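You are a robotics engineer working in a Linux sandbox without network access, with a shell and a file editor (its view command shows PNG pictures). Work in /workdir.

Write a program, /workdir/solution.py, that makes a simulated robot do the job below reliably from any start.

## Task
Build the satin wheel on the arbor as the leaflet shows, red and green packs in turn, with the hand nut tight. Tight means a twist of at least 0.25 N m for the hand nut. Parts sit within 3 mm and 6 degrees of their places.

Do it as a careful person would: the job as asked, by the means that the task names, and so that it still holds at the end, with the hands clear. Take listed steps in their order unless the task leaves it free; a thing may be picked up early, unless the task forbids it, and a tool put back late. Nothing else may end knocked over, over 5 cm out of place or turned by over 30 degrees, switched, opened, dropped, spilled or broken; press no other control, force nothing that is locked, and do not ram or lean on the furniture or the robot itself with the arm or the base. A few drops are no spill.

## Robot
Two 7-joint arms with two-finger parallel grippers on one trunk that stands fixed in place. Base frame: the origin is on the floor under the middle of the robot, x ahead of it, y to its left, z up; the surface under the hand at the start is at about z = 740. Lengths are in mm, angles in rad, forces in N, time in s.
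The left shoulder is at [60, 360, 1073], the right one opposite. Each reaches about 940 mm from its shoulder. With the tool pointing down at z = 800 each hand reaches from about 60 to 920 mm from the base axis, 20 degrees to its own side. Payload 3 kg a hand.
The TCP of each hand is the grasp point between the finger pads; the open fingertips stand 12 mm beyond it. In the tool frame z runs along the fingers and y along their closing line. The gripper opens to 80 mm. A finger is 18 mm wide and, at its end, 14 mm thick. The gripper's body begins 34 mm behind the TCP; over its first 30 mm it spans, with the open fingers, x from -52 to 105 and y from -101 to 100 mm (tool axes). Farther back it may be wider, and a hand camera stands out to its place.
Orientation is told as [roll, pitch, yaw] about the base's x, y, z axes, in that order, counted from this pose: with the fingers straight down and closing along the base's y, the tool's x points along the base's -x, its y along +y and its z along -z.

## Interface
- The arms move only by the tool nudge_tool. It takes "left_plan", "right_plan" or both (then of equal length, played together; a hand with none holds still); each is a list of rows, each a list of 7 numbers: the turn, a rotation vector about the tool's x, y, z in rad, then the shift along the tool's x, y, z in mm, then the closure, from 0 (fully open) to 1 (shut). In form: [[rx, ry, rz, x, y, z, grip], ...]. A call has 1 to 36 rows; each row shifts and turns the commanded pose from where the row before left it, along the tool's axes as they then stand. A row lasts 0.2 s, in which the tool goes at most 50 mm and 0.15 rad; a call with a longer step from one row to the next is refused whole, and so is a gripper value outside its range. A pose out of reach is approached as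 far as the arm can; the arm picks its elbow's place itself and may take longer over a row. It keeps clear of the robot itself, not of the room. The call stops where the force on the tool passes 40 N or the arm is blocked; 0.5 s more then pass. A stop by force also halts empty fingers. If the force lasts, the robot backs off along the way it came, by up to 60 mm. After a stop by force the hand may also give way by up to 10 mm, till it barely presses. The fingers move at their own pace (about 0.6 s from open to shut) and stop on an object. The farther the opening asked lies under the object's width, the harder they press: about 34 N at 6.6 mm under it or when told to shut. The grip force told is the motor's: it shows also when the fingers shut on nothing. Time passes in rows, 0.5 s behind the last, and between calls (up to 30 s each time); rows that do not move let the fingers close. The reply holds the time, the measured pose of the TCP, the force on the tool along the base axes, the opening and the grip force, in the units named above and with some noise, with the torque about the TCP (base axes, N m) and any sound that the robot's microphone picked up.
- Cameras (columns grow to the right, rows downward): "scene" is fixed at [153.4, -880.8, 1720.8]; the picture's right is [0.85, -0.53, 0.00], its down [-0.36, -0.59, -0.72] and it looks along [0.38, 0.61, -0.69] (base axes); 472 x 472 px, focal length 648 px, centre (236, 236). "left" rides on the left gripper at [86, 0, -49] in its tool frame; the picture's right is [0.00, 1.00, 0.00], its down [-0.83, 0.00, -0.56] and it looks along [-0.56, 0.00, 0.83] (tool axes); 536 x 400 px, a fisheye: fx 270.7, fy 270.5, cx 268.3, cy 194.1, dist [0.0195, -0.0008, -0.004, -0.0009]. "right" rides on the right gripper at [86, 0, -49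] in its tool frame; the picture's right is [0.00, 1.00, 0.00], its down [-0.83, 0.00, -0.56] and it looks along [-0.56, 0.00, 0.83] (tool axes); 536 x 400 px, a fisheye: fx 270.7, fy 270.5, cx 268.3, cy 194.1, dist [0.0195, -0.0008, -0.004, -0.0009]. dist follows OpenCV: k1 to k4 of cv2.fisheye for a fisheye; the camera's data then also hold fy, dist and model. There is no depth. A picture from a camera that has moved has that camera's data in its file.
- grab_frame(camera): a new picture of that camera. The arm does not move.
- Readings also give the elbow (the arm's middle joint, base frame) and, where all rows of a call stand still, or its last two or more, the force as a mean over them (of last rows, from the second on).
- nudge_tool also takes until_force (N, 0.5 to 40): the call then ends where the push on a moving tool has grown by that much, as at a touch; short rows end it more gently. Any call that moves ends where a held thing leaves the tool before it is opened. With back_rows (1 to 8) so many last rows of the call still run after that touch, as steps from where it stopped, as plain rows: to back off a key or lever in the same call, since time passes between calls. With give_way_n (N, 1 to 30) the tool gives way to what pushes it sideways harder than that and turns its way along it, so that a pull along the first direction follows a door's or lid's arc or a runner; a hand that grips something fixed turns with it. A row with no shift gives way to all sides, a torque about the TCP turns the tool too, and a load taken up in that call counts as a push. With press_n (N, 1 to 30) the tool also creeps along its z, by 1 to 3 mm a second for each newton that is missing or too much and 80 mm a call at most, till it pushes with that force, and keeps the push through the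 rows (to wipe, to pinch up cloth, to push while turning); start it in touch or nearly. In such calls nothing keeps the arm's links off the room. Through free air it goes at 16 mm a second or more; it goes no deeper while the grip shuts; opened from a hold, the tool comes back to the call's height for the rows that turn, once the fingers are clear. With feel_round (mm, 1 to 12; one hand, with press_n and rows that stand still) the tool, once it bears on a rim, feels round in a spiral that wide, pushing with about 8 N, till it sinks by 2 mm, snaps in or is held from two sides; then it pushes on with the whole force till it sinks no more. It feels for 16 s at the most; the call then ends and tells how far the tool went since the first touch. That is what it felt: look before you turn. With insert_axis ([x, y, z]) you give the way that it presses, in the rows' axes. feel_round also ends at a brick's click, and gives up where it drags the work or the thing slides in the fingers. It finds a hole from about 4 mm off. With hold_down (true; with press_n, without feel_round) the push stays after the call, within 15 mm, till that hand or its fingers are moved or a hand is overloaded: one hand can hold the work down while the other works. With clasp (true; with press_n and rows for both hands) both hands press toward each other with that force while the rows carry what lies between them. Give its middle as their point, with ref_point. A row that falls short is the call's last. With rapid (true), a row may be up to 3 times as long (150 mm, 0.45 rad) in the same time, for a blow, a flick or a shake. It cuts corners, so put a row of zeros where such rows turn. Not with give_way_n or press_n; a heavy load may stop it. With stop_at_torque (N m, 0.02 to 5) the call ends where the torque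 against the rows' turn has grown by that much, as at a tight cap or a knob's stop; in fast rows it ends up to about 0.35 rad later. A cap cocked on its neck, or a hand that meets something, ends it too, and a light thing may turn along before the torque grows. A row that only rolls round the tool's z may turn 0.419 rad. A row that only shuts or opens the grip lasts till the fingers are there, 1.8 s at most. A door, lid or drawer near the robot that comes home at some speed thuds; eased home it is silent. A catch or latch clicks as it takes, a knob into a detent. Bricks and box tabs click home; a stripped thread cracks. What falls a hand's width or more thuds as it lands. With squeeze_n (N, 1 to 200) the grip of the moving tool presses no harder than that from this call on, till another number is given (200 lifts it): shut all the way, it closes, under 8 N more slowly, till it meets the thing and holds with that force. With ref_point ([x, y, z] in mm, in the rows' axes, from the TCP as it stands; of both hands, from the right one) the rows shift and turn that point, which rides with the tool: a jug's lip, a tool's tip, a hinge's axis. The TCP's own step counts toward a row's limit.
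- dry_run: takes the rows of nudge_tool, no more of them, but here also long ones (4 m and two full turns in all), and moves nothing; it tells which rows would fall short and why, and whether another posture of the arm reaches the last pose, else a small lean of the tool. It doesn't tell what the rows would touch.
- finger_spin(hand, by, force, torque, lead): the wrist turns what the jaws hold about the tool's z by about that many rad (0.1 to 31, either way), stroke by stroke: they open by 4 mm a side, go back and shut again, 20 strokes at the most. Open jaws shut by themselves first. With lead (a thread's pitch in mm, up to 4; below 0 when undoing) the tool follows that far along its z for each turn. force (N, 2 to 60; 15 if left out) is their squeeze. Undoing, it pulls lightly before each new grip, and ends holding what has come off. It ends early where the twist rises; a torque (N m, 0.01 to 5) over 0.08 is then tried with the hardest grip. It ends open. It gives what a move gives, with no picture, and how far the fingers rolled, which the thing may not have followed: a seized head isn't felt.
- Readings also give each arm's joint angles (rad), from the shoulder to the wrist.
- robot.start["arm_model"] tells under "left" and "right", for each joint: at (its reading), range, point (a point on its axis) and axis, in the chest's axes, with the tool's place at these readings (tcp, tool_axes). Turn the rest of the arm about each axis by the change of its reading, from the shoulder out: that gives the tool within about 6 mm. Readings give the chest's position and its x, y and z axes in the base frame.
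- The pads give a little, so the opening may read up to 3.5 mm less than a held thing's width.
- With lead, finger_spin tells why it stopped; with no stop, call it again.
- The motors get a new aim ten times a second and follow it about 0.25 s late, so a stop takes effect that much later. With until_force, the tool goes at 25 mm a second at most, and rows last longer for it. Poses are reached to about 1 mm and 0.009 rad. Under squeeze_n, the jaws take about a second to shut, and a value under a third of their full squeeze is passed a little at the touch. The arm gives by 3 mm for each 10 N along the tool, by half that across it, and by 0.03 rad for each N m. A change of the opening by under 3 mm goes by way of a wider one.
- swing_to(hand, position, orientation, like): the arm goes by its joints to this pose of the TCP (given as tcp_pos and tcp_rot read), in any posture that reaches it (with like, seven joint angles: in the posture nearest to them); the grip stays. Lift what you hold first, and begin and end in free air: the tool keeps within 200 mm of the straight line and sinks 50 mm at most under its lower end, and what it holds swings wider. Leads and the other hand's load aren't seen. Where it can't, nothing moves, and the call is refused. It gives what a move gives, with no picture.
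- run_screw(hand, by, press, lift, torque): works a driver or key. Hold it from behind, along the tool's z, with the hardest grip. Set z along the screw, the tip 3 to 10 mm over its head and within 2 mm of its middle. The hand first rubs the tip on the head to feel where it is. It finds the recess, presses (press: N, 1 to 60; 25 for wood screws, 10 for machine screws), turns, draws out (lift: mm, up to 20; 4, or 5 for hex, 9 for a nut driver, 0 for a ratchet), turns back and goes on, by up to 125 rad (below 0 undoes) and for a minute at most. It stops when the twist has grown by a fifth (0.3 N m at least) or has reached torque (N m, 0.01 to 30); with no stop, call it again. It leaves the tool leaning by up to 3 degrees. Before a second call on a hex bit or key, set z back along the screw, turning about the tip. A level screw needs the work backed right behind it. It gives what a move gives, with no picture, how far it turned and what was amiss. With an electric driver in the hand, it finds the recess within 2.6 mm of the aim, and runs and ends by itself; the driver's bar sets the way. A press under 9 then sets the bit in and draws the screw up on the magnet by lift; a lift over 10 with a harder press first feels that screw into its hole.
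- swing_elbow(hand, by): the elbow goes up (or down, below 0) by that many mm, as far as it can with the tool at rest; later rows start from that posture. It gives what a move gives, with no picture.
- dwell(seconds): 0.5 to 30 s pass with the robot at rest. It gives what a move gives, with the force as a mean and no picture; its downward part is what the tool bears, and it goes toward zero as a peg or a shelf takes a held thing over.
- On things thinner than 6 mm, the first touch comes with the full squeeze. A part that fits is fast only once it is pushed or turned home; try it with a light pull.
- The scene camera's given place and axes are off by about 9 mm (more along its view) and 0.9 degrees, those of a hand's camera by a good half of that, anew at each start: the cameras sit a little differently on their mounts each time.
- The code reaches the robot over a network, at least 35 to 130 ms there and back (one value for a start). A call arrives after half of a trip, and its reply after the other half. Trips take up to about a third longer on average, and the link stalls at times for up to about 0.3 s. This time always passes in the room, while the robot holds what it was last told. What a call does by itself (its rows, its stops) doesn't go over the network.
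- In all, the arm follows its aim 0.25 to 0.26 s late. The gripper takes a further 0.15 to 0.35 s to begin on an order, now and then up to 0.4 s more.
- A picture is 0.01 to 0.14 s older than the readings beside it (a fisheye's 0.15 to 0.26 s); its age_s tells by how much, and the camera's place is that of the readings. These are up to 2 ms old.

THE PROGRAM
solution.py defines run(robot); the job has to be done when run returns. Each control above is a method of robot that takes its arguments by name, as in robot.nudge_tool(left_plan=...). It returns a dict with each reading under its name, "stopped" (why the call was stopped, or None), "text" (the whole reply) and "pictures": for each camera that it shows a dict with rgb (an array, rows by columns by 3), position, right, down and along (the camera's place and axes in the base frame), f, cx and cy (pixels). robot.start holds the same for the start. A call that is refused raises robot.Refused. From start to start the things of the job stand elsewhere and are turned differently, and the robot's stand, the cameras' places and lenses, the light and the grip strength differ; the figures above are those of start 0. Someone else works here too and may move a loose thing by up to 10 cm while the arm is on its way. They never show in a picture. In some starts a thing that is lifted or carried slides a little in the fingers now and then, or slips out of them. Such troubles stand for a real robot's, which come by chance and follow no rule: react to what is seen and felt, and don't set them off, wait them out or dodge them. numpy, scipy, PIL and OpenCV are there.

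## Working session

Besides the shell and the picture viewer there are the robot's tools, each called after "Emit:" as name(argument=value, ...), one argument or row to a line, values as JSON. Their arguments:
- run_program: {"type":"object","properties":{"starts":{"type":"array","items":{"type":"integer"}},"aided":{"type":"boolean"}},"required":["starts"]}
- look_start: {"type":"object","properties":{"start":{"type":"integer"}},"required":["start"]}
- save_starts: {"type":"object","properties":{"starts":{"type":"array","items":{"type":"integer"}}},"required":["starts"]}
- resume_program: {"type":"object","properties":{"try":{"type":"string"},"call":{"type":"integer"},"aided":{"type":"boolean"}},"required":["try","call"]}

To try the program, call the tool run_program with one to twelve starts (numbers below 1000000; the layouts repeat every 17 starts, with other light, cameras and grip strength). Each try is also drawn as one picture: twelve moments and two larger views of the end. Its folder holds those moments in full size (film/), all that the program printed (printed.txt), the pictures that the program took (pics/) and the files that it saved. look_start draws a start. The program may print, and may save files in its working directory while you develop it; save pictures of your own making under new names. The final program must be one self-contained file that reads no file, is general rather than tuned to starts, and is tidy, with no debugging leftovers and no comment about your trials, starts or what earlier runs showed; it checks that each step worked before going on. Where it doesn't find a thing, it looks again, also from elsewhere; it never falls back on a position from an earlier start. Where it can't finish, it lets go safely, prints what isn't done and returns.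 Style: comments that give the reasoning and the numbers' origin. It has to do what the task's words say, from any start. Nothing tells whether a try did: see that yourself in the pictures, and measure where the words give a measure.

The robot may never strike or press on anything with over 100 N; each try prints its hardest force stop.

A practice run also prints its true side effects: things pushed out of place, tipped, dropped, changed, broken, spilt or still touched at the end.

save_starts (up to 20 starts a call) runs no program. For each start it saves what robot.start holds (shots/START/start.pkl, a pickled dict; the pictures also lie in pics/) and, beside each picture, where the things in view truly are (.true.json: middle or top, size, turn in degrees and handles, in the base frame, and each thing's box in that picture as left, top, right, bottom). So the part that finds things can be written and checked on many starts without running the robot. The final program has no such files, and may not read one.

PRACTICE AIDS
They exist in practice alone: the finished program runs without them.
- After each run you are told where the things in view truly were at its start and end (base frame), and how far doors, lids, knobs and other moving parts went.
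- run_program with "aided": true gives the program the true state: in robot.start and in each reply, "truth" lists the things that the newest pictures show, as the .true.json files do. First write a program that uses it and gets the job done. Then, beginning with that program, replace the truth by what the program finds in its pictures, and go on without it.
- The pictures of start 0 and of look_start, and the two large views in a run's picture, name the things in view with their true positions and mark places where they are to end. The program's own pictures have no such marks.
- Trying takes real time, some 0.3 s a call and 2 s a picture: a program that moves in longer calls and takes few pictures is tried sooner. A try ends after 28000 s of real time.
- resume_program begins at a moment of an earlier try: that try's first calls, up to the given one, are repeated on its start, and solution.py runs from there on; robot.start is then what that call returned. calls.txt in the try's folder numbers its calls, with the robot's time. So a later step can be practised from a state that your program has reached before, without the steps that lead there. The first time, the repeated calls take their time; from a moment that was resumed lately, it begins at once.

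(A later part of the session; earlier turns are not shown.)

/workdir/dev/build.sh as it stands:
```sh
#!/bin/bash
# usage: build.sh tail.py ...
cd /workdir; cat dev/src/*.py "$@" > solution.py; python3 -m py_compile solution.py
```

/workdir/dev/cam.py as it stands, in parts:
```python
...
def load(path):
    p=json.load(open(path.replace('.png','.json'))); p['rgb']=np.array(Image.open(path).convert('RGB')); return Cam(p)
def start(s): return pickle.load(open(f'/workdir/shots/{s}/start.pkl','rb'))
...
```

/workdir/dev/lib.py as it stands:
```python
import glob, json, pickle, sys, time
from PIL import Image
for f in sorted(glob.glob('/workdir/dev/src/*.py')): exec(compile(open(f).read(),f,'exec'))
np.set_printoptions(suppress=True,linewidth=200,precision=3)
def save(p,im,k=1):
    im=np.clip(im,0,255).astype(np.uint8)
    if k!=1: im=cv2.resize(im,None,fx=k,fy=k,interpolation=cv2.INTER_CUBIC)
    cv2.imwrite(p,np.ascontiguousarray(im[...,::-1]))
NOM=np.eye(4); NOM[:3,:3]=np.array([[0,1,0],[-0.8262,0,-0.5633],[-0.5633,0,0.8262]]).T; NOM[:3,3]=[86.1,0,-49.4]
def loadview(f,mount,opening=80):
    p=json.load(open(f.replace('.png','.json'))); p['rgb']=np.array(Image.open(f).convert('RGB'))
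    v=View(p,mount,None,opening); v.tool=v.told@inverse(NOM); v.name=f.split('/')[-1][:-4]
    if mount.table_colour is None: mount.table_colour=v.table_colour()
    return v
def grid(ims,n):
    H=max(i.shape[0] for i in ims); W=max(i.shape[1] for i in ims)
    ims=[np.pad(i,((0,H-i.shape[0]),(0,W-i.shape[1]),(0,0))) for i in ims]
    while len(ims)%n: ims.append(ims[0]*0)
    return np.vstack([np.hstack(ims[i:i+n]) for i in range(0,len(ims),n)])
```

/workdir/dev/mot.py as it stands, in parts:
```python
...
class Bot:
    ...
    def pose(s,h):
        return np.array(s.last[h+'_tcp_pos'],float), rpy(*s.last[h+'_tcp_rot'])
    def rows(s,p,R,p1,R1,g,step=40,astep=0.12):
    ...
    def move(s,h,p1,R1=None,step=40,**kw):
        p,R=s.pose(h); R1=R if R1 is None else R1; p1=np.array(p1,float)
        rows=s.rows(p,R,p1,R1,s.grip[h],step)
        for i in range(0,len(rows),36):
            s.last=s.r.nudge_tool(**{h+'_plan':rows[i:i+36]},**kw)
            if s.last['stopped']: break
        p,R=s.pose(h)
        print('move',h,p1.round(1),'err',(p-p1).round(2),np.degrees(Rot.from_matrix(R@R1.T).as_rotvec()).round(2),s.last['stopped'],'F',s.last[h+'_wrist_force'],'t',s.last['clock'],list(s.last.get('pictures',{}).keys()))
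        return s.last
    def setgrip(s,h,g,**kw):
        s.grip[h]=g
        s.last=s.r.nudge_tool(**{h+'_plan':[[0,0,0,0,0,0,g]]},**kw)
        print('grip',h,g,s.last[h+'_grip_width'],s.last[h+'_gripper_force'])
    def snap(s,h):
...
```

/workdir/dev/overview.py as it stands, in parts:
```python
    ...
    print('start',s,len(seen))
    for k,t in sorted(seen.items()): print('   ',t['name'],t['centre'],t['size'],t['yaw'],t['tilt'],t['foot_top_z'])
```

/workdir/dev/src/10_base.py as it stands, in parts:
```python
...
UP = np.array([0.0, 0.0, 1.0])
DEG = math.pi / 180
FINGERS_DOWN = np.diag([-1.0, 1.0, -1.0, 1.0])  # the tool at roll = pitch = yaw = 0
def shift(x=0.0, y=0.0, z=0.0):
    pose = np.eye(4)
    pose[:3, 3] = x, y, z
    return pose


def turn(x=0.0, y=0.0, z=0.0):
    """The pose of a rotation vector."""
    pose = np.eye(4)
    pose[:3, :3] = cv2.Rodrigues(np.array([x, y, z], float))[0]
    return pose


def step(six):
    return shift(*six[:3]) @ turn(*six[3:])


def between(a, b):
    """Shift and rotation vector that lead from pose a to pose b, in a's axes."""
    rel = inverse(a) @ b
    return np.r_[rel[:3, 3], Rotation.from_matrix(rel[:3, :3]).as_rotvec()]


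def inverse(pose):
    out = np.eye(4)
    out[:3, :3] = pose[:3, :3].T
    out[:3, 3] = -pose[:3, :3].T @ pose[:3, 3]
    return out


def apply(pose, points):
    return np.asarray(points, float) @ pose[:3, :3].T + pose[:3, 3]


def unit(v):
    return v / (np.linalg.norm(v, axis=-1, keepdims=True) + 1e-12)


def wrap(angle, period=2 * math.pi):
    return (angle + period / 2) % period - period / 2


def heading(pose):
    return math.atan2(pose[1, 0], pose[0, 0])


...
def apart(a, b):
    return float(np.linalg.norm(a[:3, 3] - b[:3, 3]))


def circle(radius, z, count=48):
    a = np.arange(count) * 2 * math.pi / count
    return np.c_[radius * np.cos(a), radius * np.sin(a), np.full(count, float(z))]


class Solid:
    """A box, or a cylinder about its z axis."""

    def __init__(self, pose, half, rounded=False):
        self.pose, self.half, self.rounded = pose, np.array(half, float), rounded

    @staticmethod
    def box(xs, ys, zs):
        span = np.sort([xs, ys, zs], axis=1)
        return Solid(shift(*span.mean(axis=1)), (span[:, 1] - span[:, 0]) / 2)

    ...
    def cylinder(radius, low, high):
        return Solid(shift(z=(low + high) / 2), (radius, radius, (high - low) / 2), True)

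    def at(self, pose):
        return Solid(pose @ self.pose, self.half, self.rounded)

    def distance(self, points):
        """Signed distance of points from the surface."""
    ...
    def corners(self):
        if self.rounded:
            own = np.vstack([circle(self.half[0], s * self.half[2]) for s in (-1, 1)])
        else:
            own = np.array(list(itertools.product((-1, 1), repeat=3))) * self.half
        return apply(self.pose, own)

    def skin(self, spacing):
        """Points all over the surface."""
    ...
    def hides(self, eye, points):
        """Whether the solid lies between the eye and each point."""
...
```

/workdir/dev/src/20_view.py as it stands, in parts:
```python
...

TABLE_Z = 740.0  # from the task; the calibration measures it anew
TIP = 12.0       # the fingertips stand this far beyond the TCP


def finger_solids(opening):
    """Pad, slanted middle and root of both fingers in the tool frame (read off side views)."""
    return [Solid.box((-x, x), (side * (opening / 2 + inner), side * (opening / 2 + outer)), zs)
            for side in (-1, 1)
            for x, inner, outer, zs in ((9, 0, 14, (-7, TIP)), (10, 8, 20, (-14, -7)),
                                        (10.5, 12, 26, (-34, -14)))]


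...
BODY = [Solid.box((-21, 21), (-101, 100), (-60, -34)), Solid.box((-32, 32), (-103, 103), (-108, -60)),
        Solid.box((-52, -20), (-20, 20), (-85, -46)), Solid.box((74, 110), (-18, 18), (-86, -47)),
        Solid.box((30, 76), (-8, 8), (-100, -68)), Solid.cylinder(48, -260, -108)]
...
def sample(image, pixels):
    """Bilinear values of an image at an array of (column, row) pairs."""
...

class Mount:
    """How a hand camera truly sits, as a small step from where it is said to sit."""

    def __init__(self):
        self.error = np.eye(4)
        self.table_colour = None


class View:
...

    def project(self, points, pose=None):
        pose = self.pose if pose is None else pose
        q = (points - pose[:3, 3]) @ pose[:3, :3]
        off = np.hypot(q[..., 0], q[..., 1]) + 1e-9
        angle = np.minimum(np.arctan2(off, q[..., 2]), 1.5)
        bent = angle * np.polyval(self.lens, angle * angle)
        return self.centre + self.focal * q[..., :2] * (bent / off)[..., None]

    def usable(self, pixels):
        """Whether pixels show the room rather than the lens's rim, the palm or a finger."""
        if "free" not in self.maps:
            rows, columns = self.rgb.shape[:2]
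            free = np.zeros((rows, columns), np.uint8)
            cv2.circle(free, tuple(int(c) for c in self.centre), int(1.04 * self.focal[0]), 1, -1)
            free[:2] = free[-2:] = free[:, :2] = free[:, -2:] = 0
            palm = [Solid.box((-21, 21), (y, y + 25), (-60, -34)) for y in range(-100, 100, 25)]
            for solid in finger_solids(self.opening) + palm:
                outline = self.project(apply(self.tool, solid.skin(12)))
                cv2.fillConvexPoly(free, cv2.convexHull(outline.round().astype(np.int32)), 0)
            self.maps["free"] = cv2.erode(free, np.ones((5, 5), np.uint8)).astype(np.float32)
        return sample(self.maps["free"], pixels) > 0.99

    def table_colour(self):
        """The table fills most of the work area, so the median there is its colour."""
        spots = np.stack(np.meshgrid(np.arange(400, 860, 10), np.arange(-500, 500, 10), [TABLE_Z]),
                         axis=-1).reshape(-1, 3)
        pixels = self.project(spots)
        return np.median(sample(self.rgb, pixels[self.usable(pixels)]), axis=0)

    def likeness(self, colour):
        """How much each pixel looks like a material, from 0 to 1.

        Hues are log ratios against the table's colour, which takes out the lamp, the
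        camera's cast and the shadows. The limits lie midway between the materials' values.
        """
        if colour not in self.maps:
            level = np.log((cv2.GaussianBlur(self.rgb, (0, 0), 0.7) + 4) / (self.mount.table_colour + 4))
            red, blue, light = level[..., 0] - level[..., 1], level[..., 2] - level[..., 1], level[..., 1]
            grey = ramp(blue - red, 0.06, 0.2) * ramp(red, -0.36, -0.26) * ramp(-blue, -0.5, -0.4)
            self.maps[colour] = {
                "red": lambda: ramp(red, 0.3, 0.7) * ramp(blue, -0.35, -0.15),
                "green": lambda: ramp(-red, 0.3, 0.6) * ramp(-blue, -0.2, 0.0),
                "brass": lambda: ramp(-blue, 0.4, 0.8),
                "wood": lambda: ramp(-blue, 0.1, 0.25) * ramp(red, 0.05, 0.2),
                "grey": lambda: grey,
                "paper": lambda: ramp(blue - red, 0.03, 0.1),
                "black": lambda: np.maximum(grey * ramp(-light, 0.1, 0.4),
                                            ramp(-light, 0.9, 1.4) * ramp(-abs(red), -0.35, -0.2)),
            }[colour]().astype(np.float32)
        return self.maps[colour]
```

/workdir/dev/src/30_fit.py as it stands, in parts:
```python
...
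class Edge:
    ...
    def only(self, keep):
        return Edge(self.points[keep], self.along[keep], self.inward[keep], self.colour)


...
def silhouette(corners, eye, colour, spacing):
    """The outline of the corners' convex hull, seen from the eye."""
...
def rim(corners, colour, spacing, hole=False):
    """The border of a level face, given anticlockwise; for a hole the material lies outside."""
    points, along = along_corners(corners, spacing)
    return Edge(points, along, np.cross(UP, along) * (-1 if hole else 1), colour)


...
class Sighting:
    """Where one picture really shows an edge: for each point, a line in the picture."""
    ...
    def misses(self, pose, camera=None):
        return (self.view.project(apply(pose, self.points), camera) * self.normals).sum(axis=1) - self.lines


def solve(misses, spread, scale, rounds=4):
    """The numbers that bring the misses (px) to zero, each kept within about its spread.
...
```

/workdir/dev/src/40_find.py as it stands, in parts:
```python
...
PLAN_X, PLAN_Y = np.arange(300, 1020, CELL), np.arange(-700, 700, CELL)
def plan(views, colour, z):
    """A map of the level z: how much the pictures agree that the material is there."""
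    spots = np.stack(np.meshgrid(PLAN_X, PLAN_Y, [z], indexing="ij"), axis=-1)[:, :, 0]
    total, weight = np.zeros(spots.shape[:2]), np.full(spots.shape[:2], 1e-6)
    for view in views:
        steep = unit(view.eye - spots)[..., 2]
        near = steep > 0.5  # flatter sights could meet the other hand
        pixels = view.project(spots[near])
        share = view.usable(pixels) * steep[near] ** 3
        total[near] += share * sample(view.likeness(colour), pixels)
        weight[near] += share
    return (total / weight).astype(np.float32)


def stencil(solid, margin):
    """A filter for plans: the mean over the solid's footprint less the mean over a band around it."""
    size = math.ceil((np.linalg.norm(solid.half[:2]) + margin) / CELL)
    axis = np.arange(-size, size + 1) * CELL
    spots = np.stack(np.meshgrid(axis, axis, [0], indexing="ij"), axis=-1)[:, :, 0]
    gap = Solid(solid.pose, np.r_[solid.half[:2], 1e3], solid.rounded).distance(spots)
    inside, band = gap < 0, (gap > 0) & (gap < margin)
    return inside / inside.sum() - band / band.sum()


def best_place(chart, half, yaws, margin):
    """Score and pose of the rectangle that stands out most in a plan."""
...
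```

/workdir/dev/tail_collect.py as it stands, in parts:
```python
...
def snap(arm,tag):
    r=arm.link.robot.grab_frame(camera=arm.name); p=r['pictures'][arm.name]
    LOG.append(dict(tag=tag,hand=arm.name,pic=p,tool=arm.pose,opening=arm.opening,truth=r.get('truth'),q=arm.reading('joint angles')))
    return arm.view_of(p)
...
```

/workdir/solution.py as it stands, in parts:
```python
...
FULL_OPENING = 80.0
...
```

View /workdir/viz/a.png

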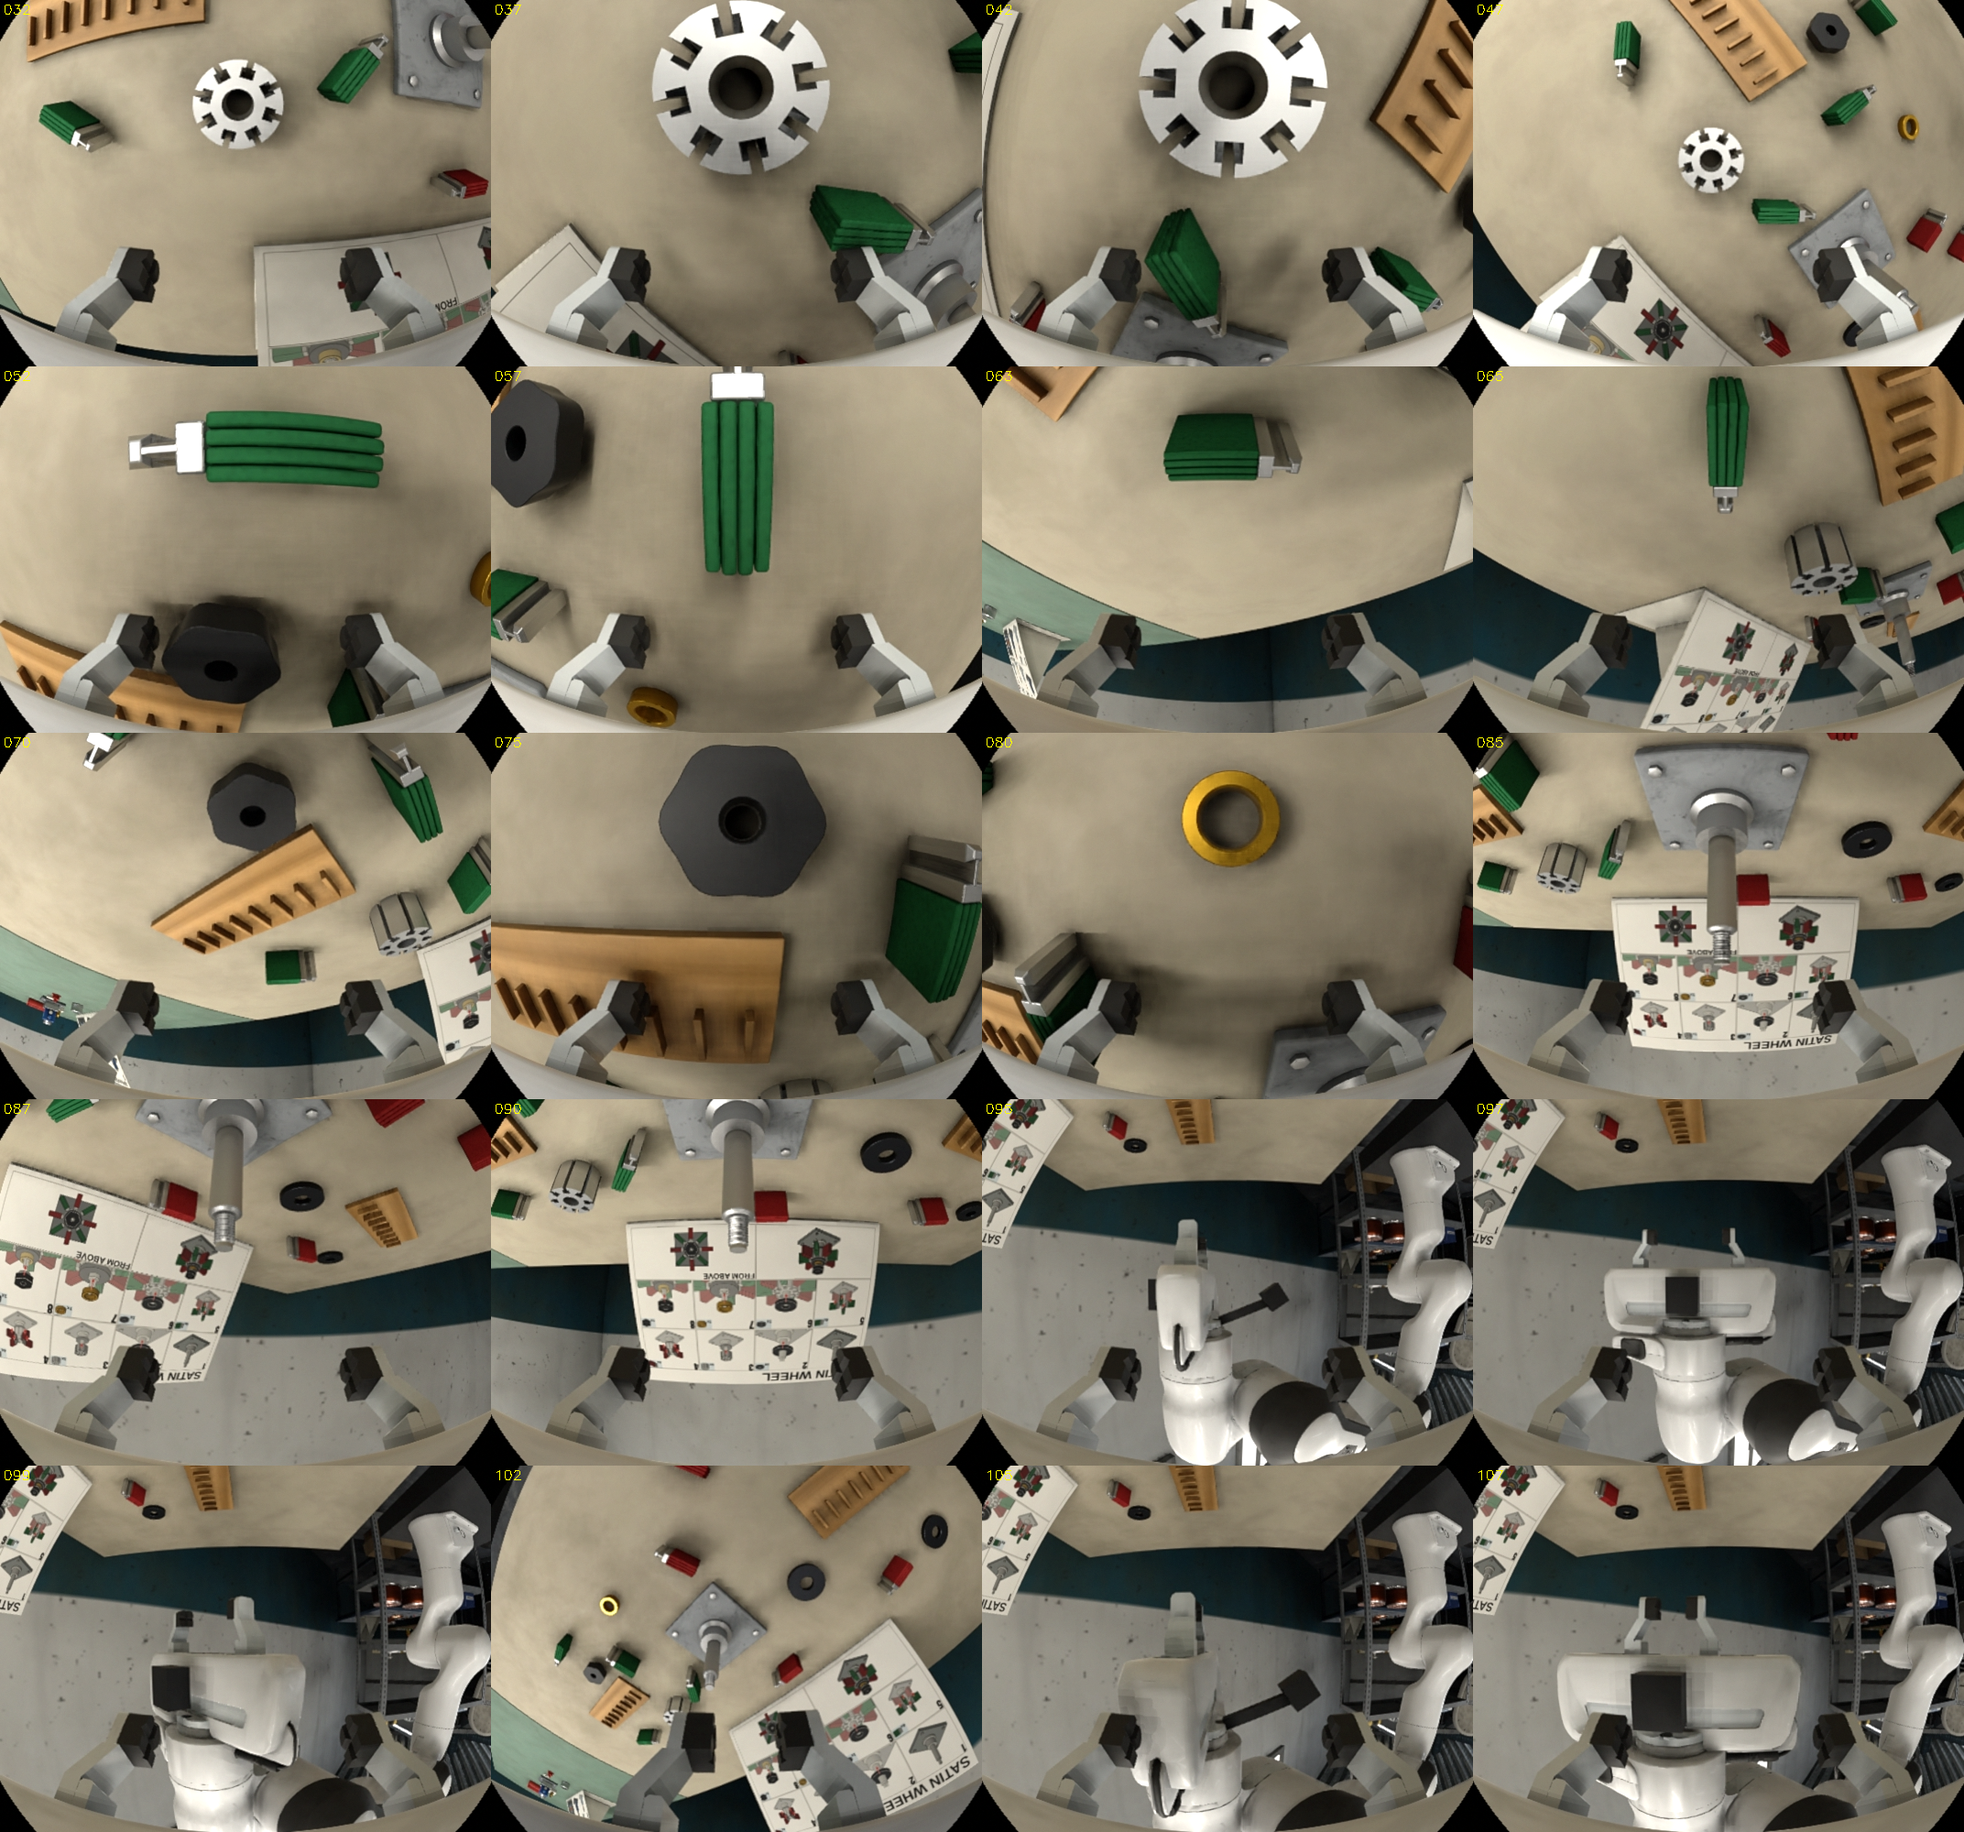

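```bash
cd /workdir && python3 - <<'EOF'
import re
p='dev/src/20_view.py'; s=open(p).read()
a=s.index('class Mount:'); b=s.index('    def project(')
s=s[:a]+'''class Camera:
    """A hand's fisheye: its lens, its place on the tool, and how it sees the table's colour."""

    def __init__(self, picture, tool):
        axes = np.array([picture["right"], picture["down"], picture["along"]], float).T
        told = shift(*picture["position"])
        told[:3, :3] = Rotation.from_matrix(axes).as_matrix()
        self.mount = inverse(tool) @ told  # off by several mm until it is calibrated
        self.focal = np.array([picture["f"], picture["fy"]])
        self.centre = np.array([picture["cx"], picture["cy"]])
        self.lens = np.r_[np.asarray(picture["dist"], float)[::-1], 1.0]
        # The table fills most of the work area, so the median there is its colour.
        view = View(picture, self, tool, FULL_OPENING)
        pixels = view.project(lattice(np.arange(400, 860, 10), np.arange(-500, 500, 10), TABLE_Z))
        self.table_colour = np.median(sample(view.rgb, pixels[view.usable(pixels)]), axis=0)


class View:
    """One picture, with the pose of the tool that carried the camera."""

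    def __init__(self, picture, camera, tool, opening):
        self.rgb = np.asarray(picture["rgb"], np.float32)
        self.camera, self.tool, self.opening = camera, tool, opening
        self.maps = {}

    @property
    def pose(self):
        return self.tool @ self.camera.mount

    @property
    def eye(self):
        return self.pose[:3, 3]

'''+s[b:]
s=s.replace("np.polyval(self.lens,","np.polyval(self.camera.lens,").replace("return self.centre + self.focal * q","return self.camera.centre + self.camera.focal * q")
s=s.replace("tuple(int(c) for c in self.centre), int(1.04 * self.focal[0])","tuple(int(c) for c in self.camera.centre), int(1.04 * self.camera.focal[0])")
a=s.index('    def table_colour(self):'); b=s.index('    def likeness(')
s=s[:a]+s[b:]
s=s.replace("self.mount.table_colour","self.camera.table_colour")
s=s.replace("TABLE_Z = 740.0  # from the task; the calibration measures it anew\n","TABLE_Z = 740.0  # from the task\nFULL_OPENING = 80.0\n")
open(p,'w').write(s)
p='dev/src/10_base.py'; s=open(p).read()
s=s.replace('''class Solid:
''','''def lattice(xs, ys, z):
    return np.stack(np.meshgrid(xs, ys, [z], indexing="ij"), axis=-1)[:, :, 0]


class Solid:
''')
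s=s.replace('''        self.pose, self.half, self.rounded = pose, np.array(half, float), rounded
''','''        self.pose, self.half, self.rounded = pose, np.array(half, float), rounded
        self.middle, self.extent = pose[:3, 3], np.abs(pose[:3, :3]) @ self.half
''')
open(p,'w').write(s)
p='dev/src/40_find.py'; s=open(p).read()
s=s.replace('np.stack(np.meshgrid(PLAN_X, PLAN_Y, [z], indexing="ij"), axis=-1)[:, :, 0]','lattice(PLAN_X, PLAN_Y, z)').replace('np.stack(np.meshgrid(axis, axis, [0], indexing="ij"), axis=-1)[:, :, 0]','lattice(axis, axis, 0)')
s+='''def arbor_edges(eye):
    """The arbor's sharp edges as the eye sees them; the plate's come first.

    Only the plate's far edges are used: at the near ones its side blurs into its shadow.
    """
    plate = rim(apply(turn(z=45 * DEG), circle(59 * math.sqrt(2), 10.5, 4)), "grey", 4)
    plate = plate.only(((eye - plate.points) * plate.inward).sum(axis=1) > 0)
    shoulder = rim(circle(20.1, SHOULDER_Z), None, 2)
    shaft = silhouette(Solid.cylinder(10, SHOULDER_Z, SHAFT_Z - 2).corners(), eye, None, 3)
    return [plate.only(~Solid.cylinder(23, 0, STUD_Z).hides(eye, plate.points)),
            shoulder.only(~Solid.cylinder(10.2, SHOULDER_Z + 0.5, STUD_Z).hides(eye, shoulder.points)),
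            shaft.only(np.abs(shaft.along[:, 2]) > 0.9), rim(circle(4.95, STUD_Z), None, 1.5)]


def calibrate(views, arbor):
    """Fit the camera's mount and the arbor's place together, from views all round the arbor.

    Returns the arbor's pose and the share of its edges that the pictures then confirm.
    """
    camera = views[0].camera
    for reach in (24, 16, 12, 8, 5, 3, 2, 2):
        # While the error is large, only the plate's edges cannot be mistaken for others.
        sightings = [Sighting(view, arbor, edge, [], reach) for view in views
                     for edge in arbor_edges(apply(inverse(arbor), view.eye))[:1 if reach > 6 else None]]

        def moved(x):
            return arbor @ shift(x[6], x[7]) @ turn(z=x[8])

        x, _ = solve(lambda x: np.concatenate([s.misses(moved(x), s.view.pose @ step(x[:6])) for s in sightings]),
                     np.array([5, 5, 8, 0.02, 0.02, 0.02, 8, 8, 0.05]), 0.2 * reach)
        camera.mount, arbor = camera.mount @ step(x[:6]), moved(x)
    return arbor, sum((np.abs(s.misses(arbor)) < 1).sum() for s in sightings) / sum(s.sought for s in sightings)


'''
open(p,'w').write(s)
EOF
cat > dev/src/35_parts.py <<'EOF'
# ----------------------------------------------------------------------------
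# The arbor and the parts (sizes measured in close views; z = 0 is each one's underside)
# ----------------------------------------------------------------------------

SHOULDER_Z, SHAFT_Z, STUD_Z = 44.5, 114.5, 135.0
ARBOR = [Solid.box((-60, 60), (-60, 60), (0, 14)), Solid.cylinder(26, 0, 20), Solid.cylinder(20, 0, SHOULDER_Z),
         Solid.cylinder(10, 0, SHAFT_Z), Solid.cylinder(6, 0, STUD_Z)]


EOF
cat > dev/src/50_arm.py <<'EOF'
# ----------------------------------------------------------------------------
# The arms
# ----------------------------------------------------------------------------

# Link lengths, from the arm model in robot.start: shoulder to elbow, elbow to wrist, the
# forearm's axis against that chord, the wrist's offset, and from there to the TCP.
UPPER_ARM, FOREARM, FOREARM_KINK, WRIST_OFFSET, HAND_LENGTH = 326.6, 392.8, 12.1 * DEG, 88.0, 207.0
ROW_SHIFT, ROW_TURN, MOST_ROWS = 45.0, 0.14, 36  # just inside nudge_tool's limits
STILL = 3  # rows at rest after which a picture and the readings agree


def tool_at(x, y, z, yaw):
    return shift(x, y, z) @ turn(z=yaw) @ FINGERS_DOWN


def tilt_and_yaw(tool):
    """The tool's attitude as a yaw about the vertical, then a tilt (a rotation vector)."""
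    axis = np.array([tool[1, 2], -tool[0, 2], 0.0])
    tilt = unit(axis) * math.atan2(np.linalg.norm(axis), -tool[2, 2])
    return tilt, heading(turn(*-tilt) @ tool @ FINGERS_DOWN)


class Link:
    """The line to the robot. It keeps the newest readings, which cover both arms."""

    def __init__(self, robot):
        self.robot, self.readings = robot, robot.start

    def call(self, control, **arguments):
        self.readings = getattr(self.robot, control)(**arguments)
        return self.readings


class Arm:
    def __init__(self, link, name):
        self.link, self.name, self.side = link, name, 1 if name == "left" else -1
        model = link.readings["arm_model"][name]
        self.shoulder = np.add(model["point"][0], link.readings["chest position"])
        self.roll_range = model["range"][6]
        self.closure = 0.0
        picture = link.readings["pictures"][name]
        self.camera = Camera(picture, self.pose)
        self.first_view = View(picture, self.camera, self.pose, self.opening)

    def reading(self, what):
        return self.link.readings[f"{self.name}_{what}"]

    @property
    def pose(self):
        pose = shift(*self.reading("tcp_pos"))
        pose[:3, :3] = Rotation.from_euler("xyz", self.reading("tcp_rot")).as_matrix()
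        return pose @ FINGERS_DOWN

    @property
    def opening(self):
        return self.reading("grip_width")

    def posture(self, tool):
        """With the elbow up: the reach left over, the wrist's bend, and joint 7."""
        down = tool[:3, 2]
        root = tool[:3, 3] - HAND_LENGTH * down
        outward = forearm = unit(root - self.shoulder)
        for _ in range(3):
            out = unit(forearm - (forearm @ down) * down)
            line = root - WRIST_OFFSET * out - self.shoulder
            span = math.sqrt(line @ line)
            line = line / span
            dip = FOREARM_KINK + math.acos(min(1.0, (FOREARM ** 2 + span ** 2 - UPPER_ARM ** 2) / (2 * FOREARM * span)))
            forearm = line * math.cos(dip) - unit(UP - line[2] * line) * math.sin(dip)
        bend = math.copysign(math.acos(min(1.0, forearm @ down)), out @ outward)
        roll = self.side * math.atan2(out @ tool[:3, 1], -out @ tool[:3, 0])
        middle = sum(self.roll_range) / 2
        return UPPER_ARM + FOREARM - span, bend, middle + wrap(roll - middle)

    def reaches(self, tool):
        """Reach with a margin: short of the stretched arm, the straight wrist and joint 7's ends."""
        slack, bend, roll = self.posture(tool)
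        return slack > 5 and 0.5 < bend < 2.5 and self.roll_range[0] + 0.15 < roll < self.roll_range[1] - 0.3

    def line(self, start, goal, pace=1.0):
        """The poses, one for each row, of a straight move that turns the way joint 7 can."""
        (tilt0, yaw0), (tilt1, yaw1) = tilt_and_yaw(start), tilt_and_yaw(goal)
        rolled = self.side * (self.posture(goal)[2] - self.posture(start)[2])
        swing = rolled + wrap(yaw1 - yaw0 - rolled)
        count = math.ceil(max(apart(start, goal) / ROW_SHIFT,
                              math.hypot(swing, np.linalg.norm(tilt1 - tilt0)) / ROW_TURN, 1e-3) / pace)
        return [shift(*(start[:3, 3] + share * (goal[:3, 3] - start[:3, 3])))
                @ turn(*(tilt0 + share * (tilt1 - tilt0))) @ turn(z=yaw0 + share * swing) @ FINGERS_DOWN
                for share in np.arange(1, count + 1) / count]

    def play(self, poses, rest=0, **options):
        """Go through the poses and stand still for some rows. Returns why it stopped early, if it did."""
        poses = [self.pose] + poses
        rows = [[float(v) for v in np.roll(between(a, b), 3)] + [self.closure] for a, b in zip(poses, poses[1:])]
        rows += [[0.0] * 6 + [self.closure]] * rest
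        for first in range(0, len(rows), MOST_ROWS):
            reply = self.link.call("nudge_tool", **{f"{self.name}_plan": rows[first:first + MOST_ROWS]}, **options)
            if reply["stopped"]:
                return reply["stopped"]
        return None

    def move(self, *goals, pace=1.0, rest=0, **options):
        poses = [self.pose]
        for goal in goals:
            poses += self.line(poses[-1], goal, pace)
        return self.play(poses[1:], rest, **options)

    def set_opening(self, opening, **options):
        self.closure = float(np.clip(1 - opening / FULL_OPENING, 0, 1))
        self.play([], 1, **options)

    def look(self):
        picture = self.link.robot.grab_frame(camera=self.name)["pictures"][self.name]
        return View(picture, self.camera, self.pose, self.opening)


EOF
cat > dev/logs.py <<'EOF'
exec(open('/workdir/dev/lib.py').read())
def loadlog(path):
    L=pickle.load(open(path+'/log.pkl','rb')); cams={}; out=[]
    for d in L:
        if 'pic' not in d: continue
        if d['hand'] not in cams: cams[d['hand']]=Camera(d['pic'],d['tool'])
        v=View(d['pic'],cams[d['hand']],d['tool'],d['opening']); v.tag=d['tag']; v.hand=d['hand']; v.truth=d.get('truth'); v.q=d.get('q'); v.d=d
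        out.append(v)
    return out,cams
def calibrated(path):
    A,cams=loadlog(path)
    sc,P0=best_place(plan([v for v in A if v.tag in('start','survey')],'grey',748),(60,60),np.arange(-45,45,7.5)*DEG,20)
    Ps=[]
    for h in cams:
        P,share=calibrate([v for v in A if v.tag=='cal' and v.hand==h],P0); Ps.append((P,share))
    return A,cams,Ps
EOF
python3 - <<'EOF'
import re
s=open('/workdir/dev/lib.py').read()
a=s.index('NOM='); b=s.index('def grid')
open('/workdir/dev/lib.py','w').write(s[:a]+s[b:])
exec(open('/workdir/dev/logs.py').read())
t=time.time()
A,cams,Ps=calibrated('runs/006_start1'); print([(P[:3,3],heading(P),s) for P,s in Ps],time.time()-t)
class R: start=pickle.load(open('shots/1/start.pkl','rb'))
arms={n:Arm(Link(R),n) for n in('left','right')}
for v in A: print(v.hand,np.round(arms[v.hand].posture(v.tool),2),v.q[5:])
t=time.time()
for i in range(1000): arms['left'].posture(A[3].tool)
print(time.time()-t)
EOF
```

```text
[(array([769.911,  29.823, 740.   ]), 0.00022221823148285084, np.float64(0.946645109135004)), (array([770.056,  30.134, 740.   ]), 0.004424771522995642, np.float64(0.9364820846905537))] 1.1444854736328125
left [173.88   1.28  -0.34] [1.285, 0.335]
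right [260.93   1.08  -0.07] [1.079, 0.065]
left [303.76   0.89  -0.5 ] [0.887, 0.475]
left [93.63  1.13 -0.33] [1.127, 0.367]
left [105.6   1.1   0.1] [1.1, -0.099]
left [351.03   0.88   0.17] [0.881, -0.157]
right [304.26   0.88  -0.5 ] [0.883, 0.456]
right [92.88  1.13 -0.33] [1.131, 0.41]
right [106.16   1.1    0.1 ] [1.103, -0.065]
right [351.83   0.87   0.17] [0.871, -0.192]
left [23.17  1.2  -1.57] [1.196, 1.6]
left [69.57  1.04 -0.  ] [1.056, 0.143]
left [277.95   0.04  -0.08] [0.059, 0.387]
left [11.82  1.65 -0.  ] [1.665, 0.103]
left [25.8   1.19  1.57] [1.244, -1.382]
left [ 8.44  1.6  -3.78] [1.62, -2.311]
left [44.09  1.12 -3.14] [1.243, -2.854]
right [10.88  1.27 -1.57] [1.279, 1.639]
right [36.11  1.14 -0.  ] [1.185, 0.178]
right [243.48   0.09   0.01] [0.145, 0.51]
right [12.97  1.64  0.01] [1.677, 0.133]
right [9.67 1.29 1.57] [1.351, -1.396]
right [11.11  1.57 -3.77] [1.613, -2.283]
right [11.28  1.27 -3.14] [1.386, -2.923]
0.07525467872619629
```

```bash
cd /workdir && sed -i 's/math.atan2(out @ tool\[:3, 1\]/math.atan2(-out @ tool[:3, 1]/' dev/src/50_arm.py && cat > dev/tail_test.py <<'EOF'

import pickle
LOG=[]; TXT=open('debug.txt','w')
def dbg(*a): print(*a,file=TXT,flush=True)
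_call=Link.call
def call(self,control,**k):
    r=_call(self,control,**k); self.n=getattr(self,'n',0)+1
    h=k.get('hand') or ('left' if 'left_plan' in k else 'right')
    dbg(self.n,control,h,r['clock'],r[h+'_tcp_pos'],r[h+'_tcp_rot'],'F',r[h+'_wrist_force'],'M',r[h+'_moment'],'w',r[h+'_grip_width'],r[h+'_gripper_force'],r['stopped'],{a:b for a,b in k.items() if 'plan' not in a},'|',[l for l in r['text'].split('\n') if not l.startswith(('left_','right_','chest','clock'))])
    return r
Link.call=call
TRUTH=[]
def merge(truth):
    for t in truth or []:
        same=[u for u in TRUTH if u['name']==t['name'] and np.linalg.norm(np.subtract(u['centre'],t['centre']))<25]
        for u in same: TRUTH.remove(u)
        TRUTH.append(t)
def snap(arm,tag):
    r=arm.link.robot.grab_frame(camera=arm.name); p=r['pictures'][arm.name]; arm.link.n=getattr(arm.link,'n',0)+1
    LOG.append(dict(tag=tag,hand=arm.name,pic=p,tool=arm.pose,opening=arm.opening,truth=r.get('truth'),q=arm.reading('joint angles'),n=arm.link.n))
    arm.truth=r.get('truth')
    dbg(arm.link.n,'snap',tag,[(t['name'][:7],t['centre'],t['yaw'],t['tilt']) for t in r.get('truth') or [] if t['centre'][2]>775])
    return View(p,arm.camera,arm.pose,arm.opening)
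def tpose(t): return shift(t['centre'][0],t['centre'][1],t['foot_top_z'][0])@turn(z=t['yaw']*DEG)
def tsolid(t): return Solid.box(*[(-s/2,s/2) for s in t['size'][:2]],(0,t['size'][2])).at(tpose(t))
SKIN=np.vstack([s.skin(12) for s in BODY])
def room(tool,opening,solids):
    P=apply(tool,np.vstack([SKIN]+[s.skin(6) for s in finger_solids(opening)])); P=P[P[:,2]<900]
    return min(s.distance(P).min() for s in solids)
park=lambda a: tool_at(460,a.side*520,1050,0)
def lifted(T,z): return shift(z=z-T[2,3])@T
def travel(a,goal):
    a.move(lifted(a.pose,max(935,a.pose[2,3])),lifted(goal,max(935,goal[2,3])),goal,rest=3)
def settle(a,goal,tol=0.35):
    for _ in range(4):
        if np.linalg.norm((goal[:2,3]-a.pose[:2,3]))<tol: break
        a.move(goal,rest=1)
def pick(a,t,P,gx,gz,width,yaws,ok=lambda T:True):
    others=[tsolid(u) for u in TRUTH if u is not t]+[s.at(P) for s in ARBOR]
    c=[]
    for y in yaws:
        T=tpose(t)@tool_at(gx,0,gz,y*DEG)
        if a.reaches(T): c.append((min(room(T,width+16,others),15)-abs(a.posture(T)[2]+0.5),T))
    sc,T=max(c,key=lambda x:x[0]); dbg('pick',t,sc)
    a.closure=1-min(80,width+16)/80
    travel(a,shift(z=60)@T); snap(a,'hover '+t['name'])
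    a.move(shift(z=8)@T,pace=0.6); a.move(T,until_force=10)
    a.set_opening(0); a.play([],3); held=inverse(a.pose)@tpose(t); snap(a,'gripped '+t['name'])
    a.move(shift(z=40)@a.pose,pace=0.5,rest=3); snap(a,'lifted '+t['name']); TRUTH.remove(t)
    return held
def nearest(a,name,P):
    c=[t for t in TRUTH if name in t['name'] and t['centre'][2]<775 and not t['tilt'] and np.linalg.norm(np.subtract(t['centre'],a.shoulder)[:2])<770]
    return min(c,key=lambda t:np.linalg.norm(np.subtract(t['centre'],a.shoulder)[:2])) if c else None
def ring(arms,P,name,gz,width,seat,yaws,seat_yaw=None):
    for a in arms:
        t=nearest(a,name,P)
        if t: break
    held=pick(a,t,P,0,gz,width,yaws)
    c=[P@shift(z=seat)@turn(z=y*DEG)@inverse(held) for y in range(0,360,45)]
    T=min(c,key=lambda T:abs(a.posture(T)[2]+0.3))
    top=shift(z=STUD_Z+10-seat)@T
    travel(a,top); settle(a,top); snap(a,'over '+name)
    if name=='nut':
        a.move(shift(z=STUD_Z-6-seat)@T,until_force=5,rest=0); a.play([],3); snap(a,'on '+name)
        for _ in range(3):
            r=a.link.call('finger_spin',hand=a.name,by=31,lead=1.75,torque=0.4); a.closure=1-a.opening/80; a.play([],3); snap(a,'spun')
    else:
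        low=lifted(T,max(T[2,3],TABLE_Z+STUD_Z-34+3))
        a.move(low,until_force=10); a.play([],3); snap(a,'on '+name)
        a.set_opening(width+10); a.play([],3); snap(a,'released '+name)
    a.move(lifted(a.pose,915),rest=3); snap(a,'after '+name)
    return a
def run(robot):
  try:
    link=Link(robot); arms=[Arm(link,'left'),Arm(link,'right')]
    for a in arms: LOG.append(dict(tag='start',hand=a.name,pic=robot.start['pictures'][a.name],tool=a.pose,opening=a.opening,truth=robot.start.get('truth'),q=a.reading('joint angles')))
    views=[a.first_view for a in arms]
    arms[1].move(park(arms[1]))
    for a in arms:
        for x,y in ((480,130),(720,130),(740,430),(480,430)):
            a.move(tool_at(x,a.side*y,1010,0),rest=3); views.append(snap(a,'survey')); merge(a.truth)
        a.move(park(a))
    score,P0=best_place(plan(views,'grey',748),(60,60),np.arange(-45,45,7.5)*DEG,20)
    Ps=[]
    for a in arms:
        off=P0[:3,3]-a.shoulder; az=math.atan2(off[1],off[0]); V=[]
        for k,pitch,back,z in ((90,0,0,915),(0,0,45,915),(0,20,-20,925),(-90,0,0,915),(-180,0,-20,915)):
            T=shift(P0[0,3],P0[1,3],z)@turn(z=az+a.side*k*DEG)@shift(-back)@turn(y=pitch*DEG)@FINGERS_DOWN
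            while a.posture(T)[0]<8: T=shift(-5*math.cos(az),-5*math.sin(az))@T
            a.move(T,rest=3); V.append(snap(a,'cal')); merge(a.truth)
        a.move(shift(z=60)@a.pose,park(a))
        P,share=calibrate(V,P0); Ps.append(P); dbg('arbor',P[:3,3],heading(P),share)
    P=Ps[0]@step(between(Ps[0],Ps[1])/2)
    a=ring(arms,P,'flange',13.5,58,SHOULDER_Z,range(0,360,15)); travel(a,park(a))
    a=ring(arms,P,'hub',37,58,SHOULDER_Z+10,range(0,360,15))
    hub=[t for t in a.truth if 'hub' in t['name']][0]; travel(a,park(a))
    for name,a,slot,turnby,dy in (('red',arms[0],90,0,0),('red',arms[0],180,20,0.8),('green',arms[1],225,0,1.6)):
        t=nearest(a,name,P)
        held=pick(a,t,P,7,31,16,[0])
        yaw=slot*DEG+wrap(hub['yaw']*DEG-slot*DEG,45*DEG)
        T=P@shift(z=SHOULDER_Z+10)@turn(z=yaw)@shift(48.3,dy)@tool_at(7,0,31,0)@shift(-(held@[7,0,31,1])[0],0,-(held@[7,0,31,1])[2])
        top=shift(z=43)@T
        travel(a,shift(z=55)@T); snap(a,'over '+name); a.move(top,rest=1); settle(a,top); a.play([],2); snap(a,'mouth '+name); dbg('goal',T[:3,3])
        for z in (36,30,15,-1):
            s=a.move(shift(z=z)@T,until_force=8); a.play([],3); snap(a,'in '+name)
            if s: break
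        if s and z>0:
            a.play([],2,press_n=10,feel_round=3); a.play([],3); snap(a,'felt')
        if turnby:
            S=a.pose
            a.play([P@turn(z=u*DEG)@inverse(P)@S for u in np.linspace(0,turnby,6)[1:]],3,until_force=10); snap(a,'turned')
        a.set_opening(24); a.move(lifted(a.pose,915),rest=3); snap(a,'after '+name)
        hub=[t for t in a.truth if 'hub' in t['name']][0]
    travel(a,park(a)); travel(arms[0],park(arms[0]))
    a=ring(arms,P,'flange',13.5,58,SHOULDER_Z+50,range(0,360,15)); travel(a,park(a))
    a=ring(arms,P,'collar',13.5,32,SHOULDER_Z+60,range(0,360,15)); travel(a,park(a))
    a=ring(arms,P,'nut',22,42,SHOULDER_Z+72,range(0,360,60)); travel(a,park(a))
  finally:
    pickle.dump(LOG,open('log.pkl','wb'))
EOF
dev/build.sh dev/tail_test.py
```

```text
(no output)
```

Emit:
run_program(
  starts=[0,3],
  aided=true,
)

```text
start 0: the program crashed; ended at 133 s after 88 calls; force stops 0; side effects: none; picture: runs/007_start0/film.png
truly, at the start (base frame, mm): wheel flange middle [788.0, 371.0, 745.0], turned 77.0 degrees; wheel flange middle [709.0, 137.0, 745.0], turned 99.0 degrees; slotted hub middle [741.0, -214.0, 760.0], turned -109.0 degrees; red fleece pack middle [789.0, 256.0, 760.0], turned 108.0 degrees; red fleece pack middle [473.0, 138.0, 760.0], turned 17.0 degrees; red fleece pack middle [550.0, 36.0, 760.0], turned 14.0 degrees; red fleece pack middle [810.0, 12.0, 760.0], turned 94.0 degrees; green fleece pack middle [712.0, -128.0, 760.0], turned -38.0 degrees; green fleece pack middle [475.0, -254.0, 760.0], turned 98.0 degrees; green fleece pack middle [585.0, -177.0, 760.0], turned 3.0 degrees; green fleece pack middle [747.0, -351.0, 760.0], turned -125.0 degrees; brass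 collar middle [510.0, -103.0, 746.0], turned -57.0 degrees; hand nut middle [555.0, -255.0, 753.0], turned 89.0 degrees; pack rack middle [635.0, 290.0, 748.0], turned -90.0 degrees; pack rack middle [635.0, -330.0, 748.0], turned -90.0 degrees
truly, at the end (base frame, mm): wheel flange middle [788.0, 371.0, 745.0], turned 77.0 degrees; wheel flange middle [670.0, -20.0, 790.0], turned 84.0 degrees; slotted hub middle [670.0, -20.0, 815.0], turned -89.0 degrees; red fleece pack middle [789.0, 256.0, 760.0], turned 108.0 degrees; red fleece pack middle [473.0, 138.0, 760.0], turned 17.0 degrees; red fleece pack middle [550.0, 36.0, 760.0], turned 14.0 degrees; red fleece pack middle [810.0, 12.0, 760.0], turned 94.0 degrees; green fleece pack middle [712.0, -128.0, 760.0], turned -38.0 degrees; green fleece pack middle [475.0, -254.0, 760.0], turned 98.0 degrees; green fleece pack middle [585.0, -177.0, 760.0], turned 3.0 degrees; green fleece pack middle [747.0, -351.0, 760.0], turned -125.0 degrees; brass collar middle [510.0, -103.0, 746.0], turned -57.0 degrees; hand nut middle [555.0, -255.0, 753.0], turned 89.0 degrees; pack rack middle [635.0, -330.0, 748.0], turned -90.0 degrees; pack rack middle [635.0, 290.0, 748.0], turned -90.0 degrees
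Traceback (most recent call last):
  File "solution.py", line 660, in run
    held=pick(a,t,P,7,31,16,[0])
  File "solution.py", line 605, in pick
    sc,T=max(c,key=lambda x:x[0]); dbg('pick',t,sc)
         ~~~^^^^^^^^^^^^^^^^^^^^^
ValueError: max() iterable argument is empty

start 3: the program crashed; ended at 74 s after 41 calls; force stops 0; side effects: none; picture: runs/007_start3/film.png
truly, at the start (base frame, mm): wheel flange middle [545.0, 45.0, 745.0], turned -66.0 degrees; wheel flange middle [628.0, 77.0, 745.0], turned -179.0 degrees; slotted hub middle [460.0, -176.0, 760.0], turned -89.0 degrees; red fleece pack middle [812.0, 294.0, 760.0], turned -50.0 degrees; red fleece pack middle [712.0, 93.0, 760.0], turned 71.0 degrees; red fleece pack middle [737.0, 273.0, 760.0], turned 29.0 degrees; red fleece pack middle [768.0, 168.0, 760.0], turned 122.0 degrees; green fleece pack middle [797.0, -147.0, 760.0], turned -102.0 degrees; green fleece pack middle [538.0, -333.0, 760.0], turned 42.0 degrees; green fleece pack middle [634.0, -516.0, 760.0], turned -145.0 degrees; green fleece pack middle [598.0, -255.0, 760.0], turned 6.0 degrees; brass collar middle [818.0, -279.0, 746.0], turned 150.0 degrees; hand nut middle [632.0, -190.0, 753.0], turned 161.0 degrees; pack rack middle [635.0, -380.0, 748.0], turned -90.0 degrees; pack rack middle [635.0, 240.0, 748.0], turned -90.0 degrees
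truly, at the end (base frame, mm): wheel flange middle [545.0, 45.0, 745.0], turned -66.0 degrees; wheel flange middle [628.0, 77.0, 745.0], turned -179.0 degrees; slotted hub middle [460.0, -176.0, 760.0], turned -89.0 degrees; red fleece pack middle [812.0, 294.0, 760.0], turned -50.0 degrees; red fleece pack middle [712.0, 93.0, 760.0], turned 71.0 degrees; red fleece pack middle [737.0, 273.0, 760.0], turned 29.0 degrees; red fleece pack middle [768.0, 168.0, 760.0], turned 122.0 degrees; green fleece pack middle [797.0, -147.0, 760.0], turned -102.0 degrees; green fleece pack middle [538.0, -333.0, 760.0], turned 42.0 degrees; green fleece pack middle [634.0, -516.0, 760.0], turned -145.0 degrees; green fleece pack middle [598.0, -255.0, 760.0], turned 6.0 degrees; brass collar middle [818.0, -279.0, 746.0], turned 150.0 degrees; hand nut middle [632.0, -190.0, 753.0], turned 161.0 degrees; pack rack middle [635.0, -380.0, 748.0], turned -90.0 degrees; pack rack middle [635.0, 240.0, 748.0], turned -90.0 degrees
Traceback (most recent call last):
  File "solution.py", line 655, in run
    a=ring(arms,P,'flange',13.5,58,SHOULDER_Z,range(0,360,15)); travel(a,park(a))
  File "solution.py", line 619, in ring
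    held=pick(a,t,P,0,gz,width,yaws)
  File "solution.py", line 605, in pick
    sc,T=max(c,key=lambda x:x[0]); dbg('pick',t,sc)
         ~~~^^^^^^^^^^^^^^^^^^^^^
ValueError: max() iterable argument is empty
```

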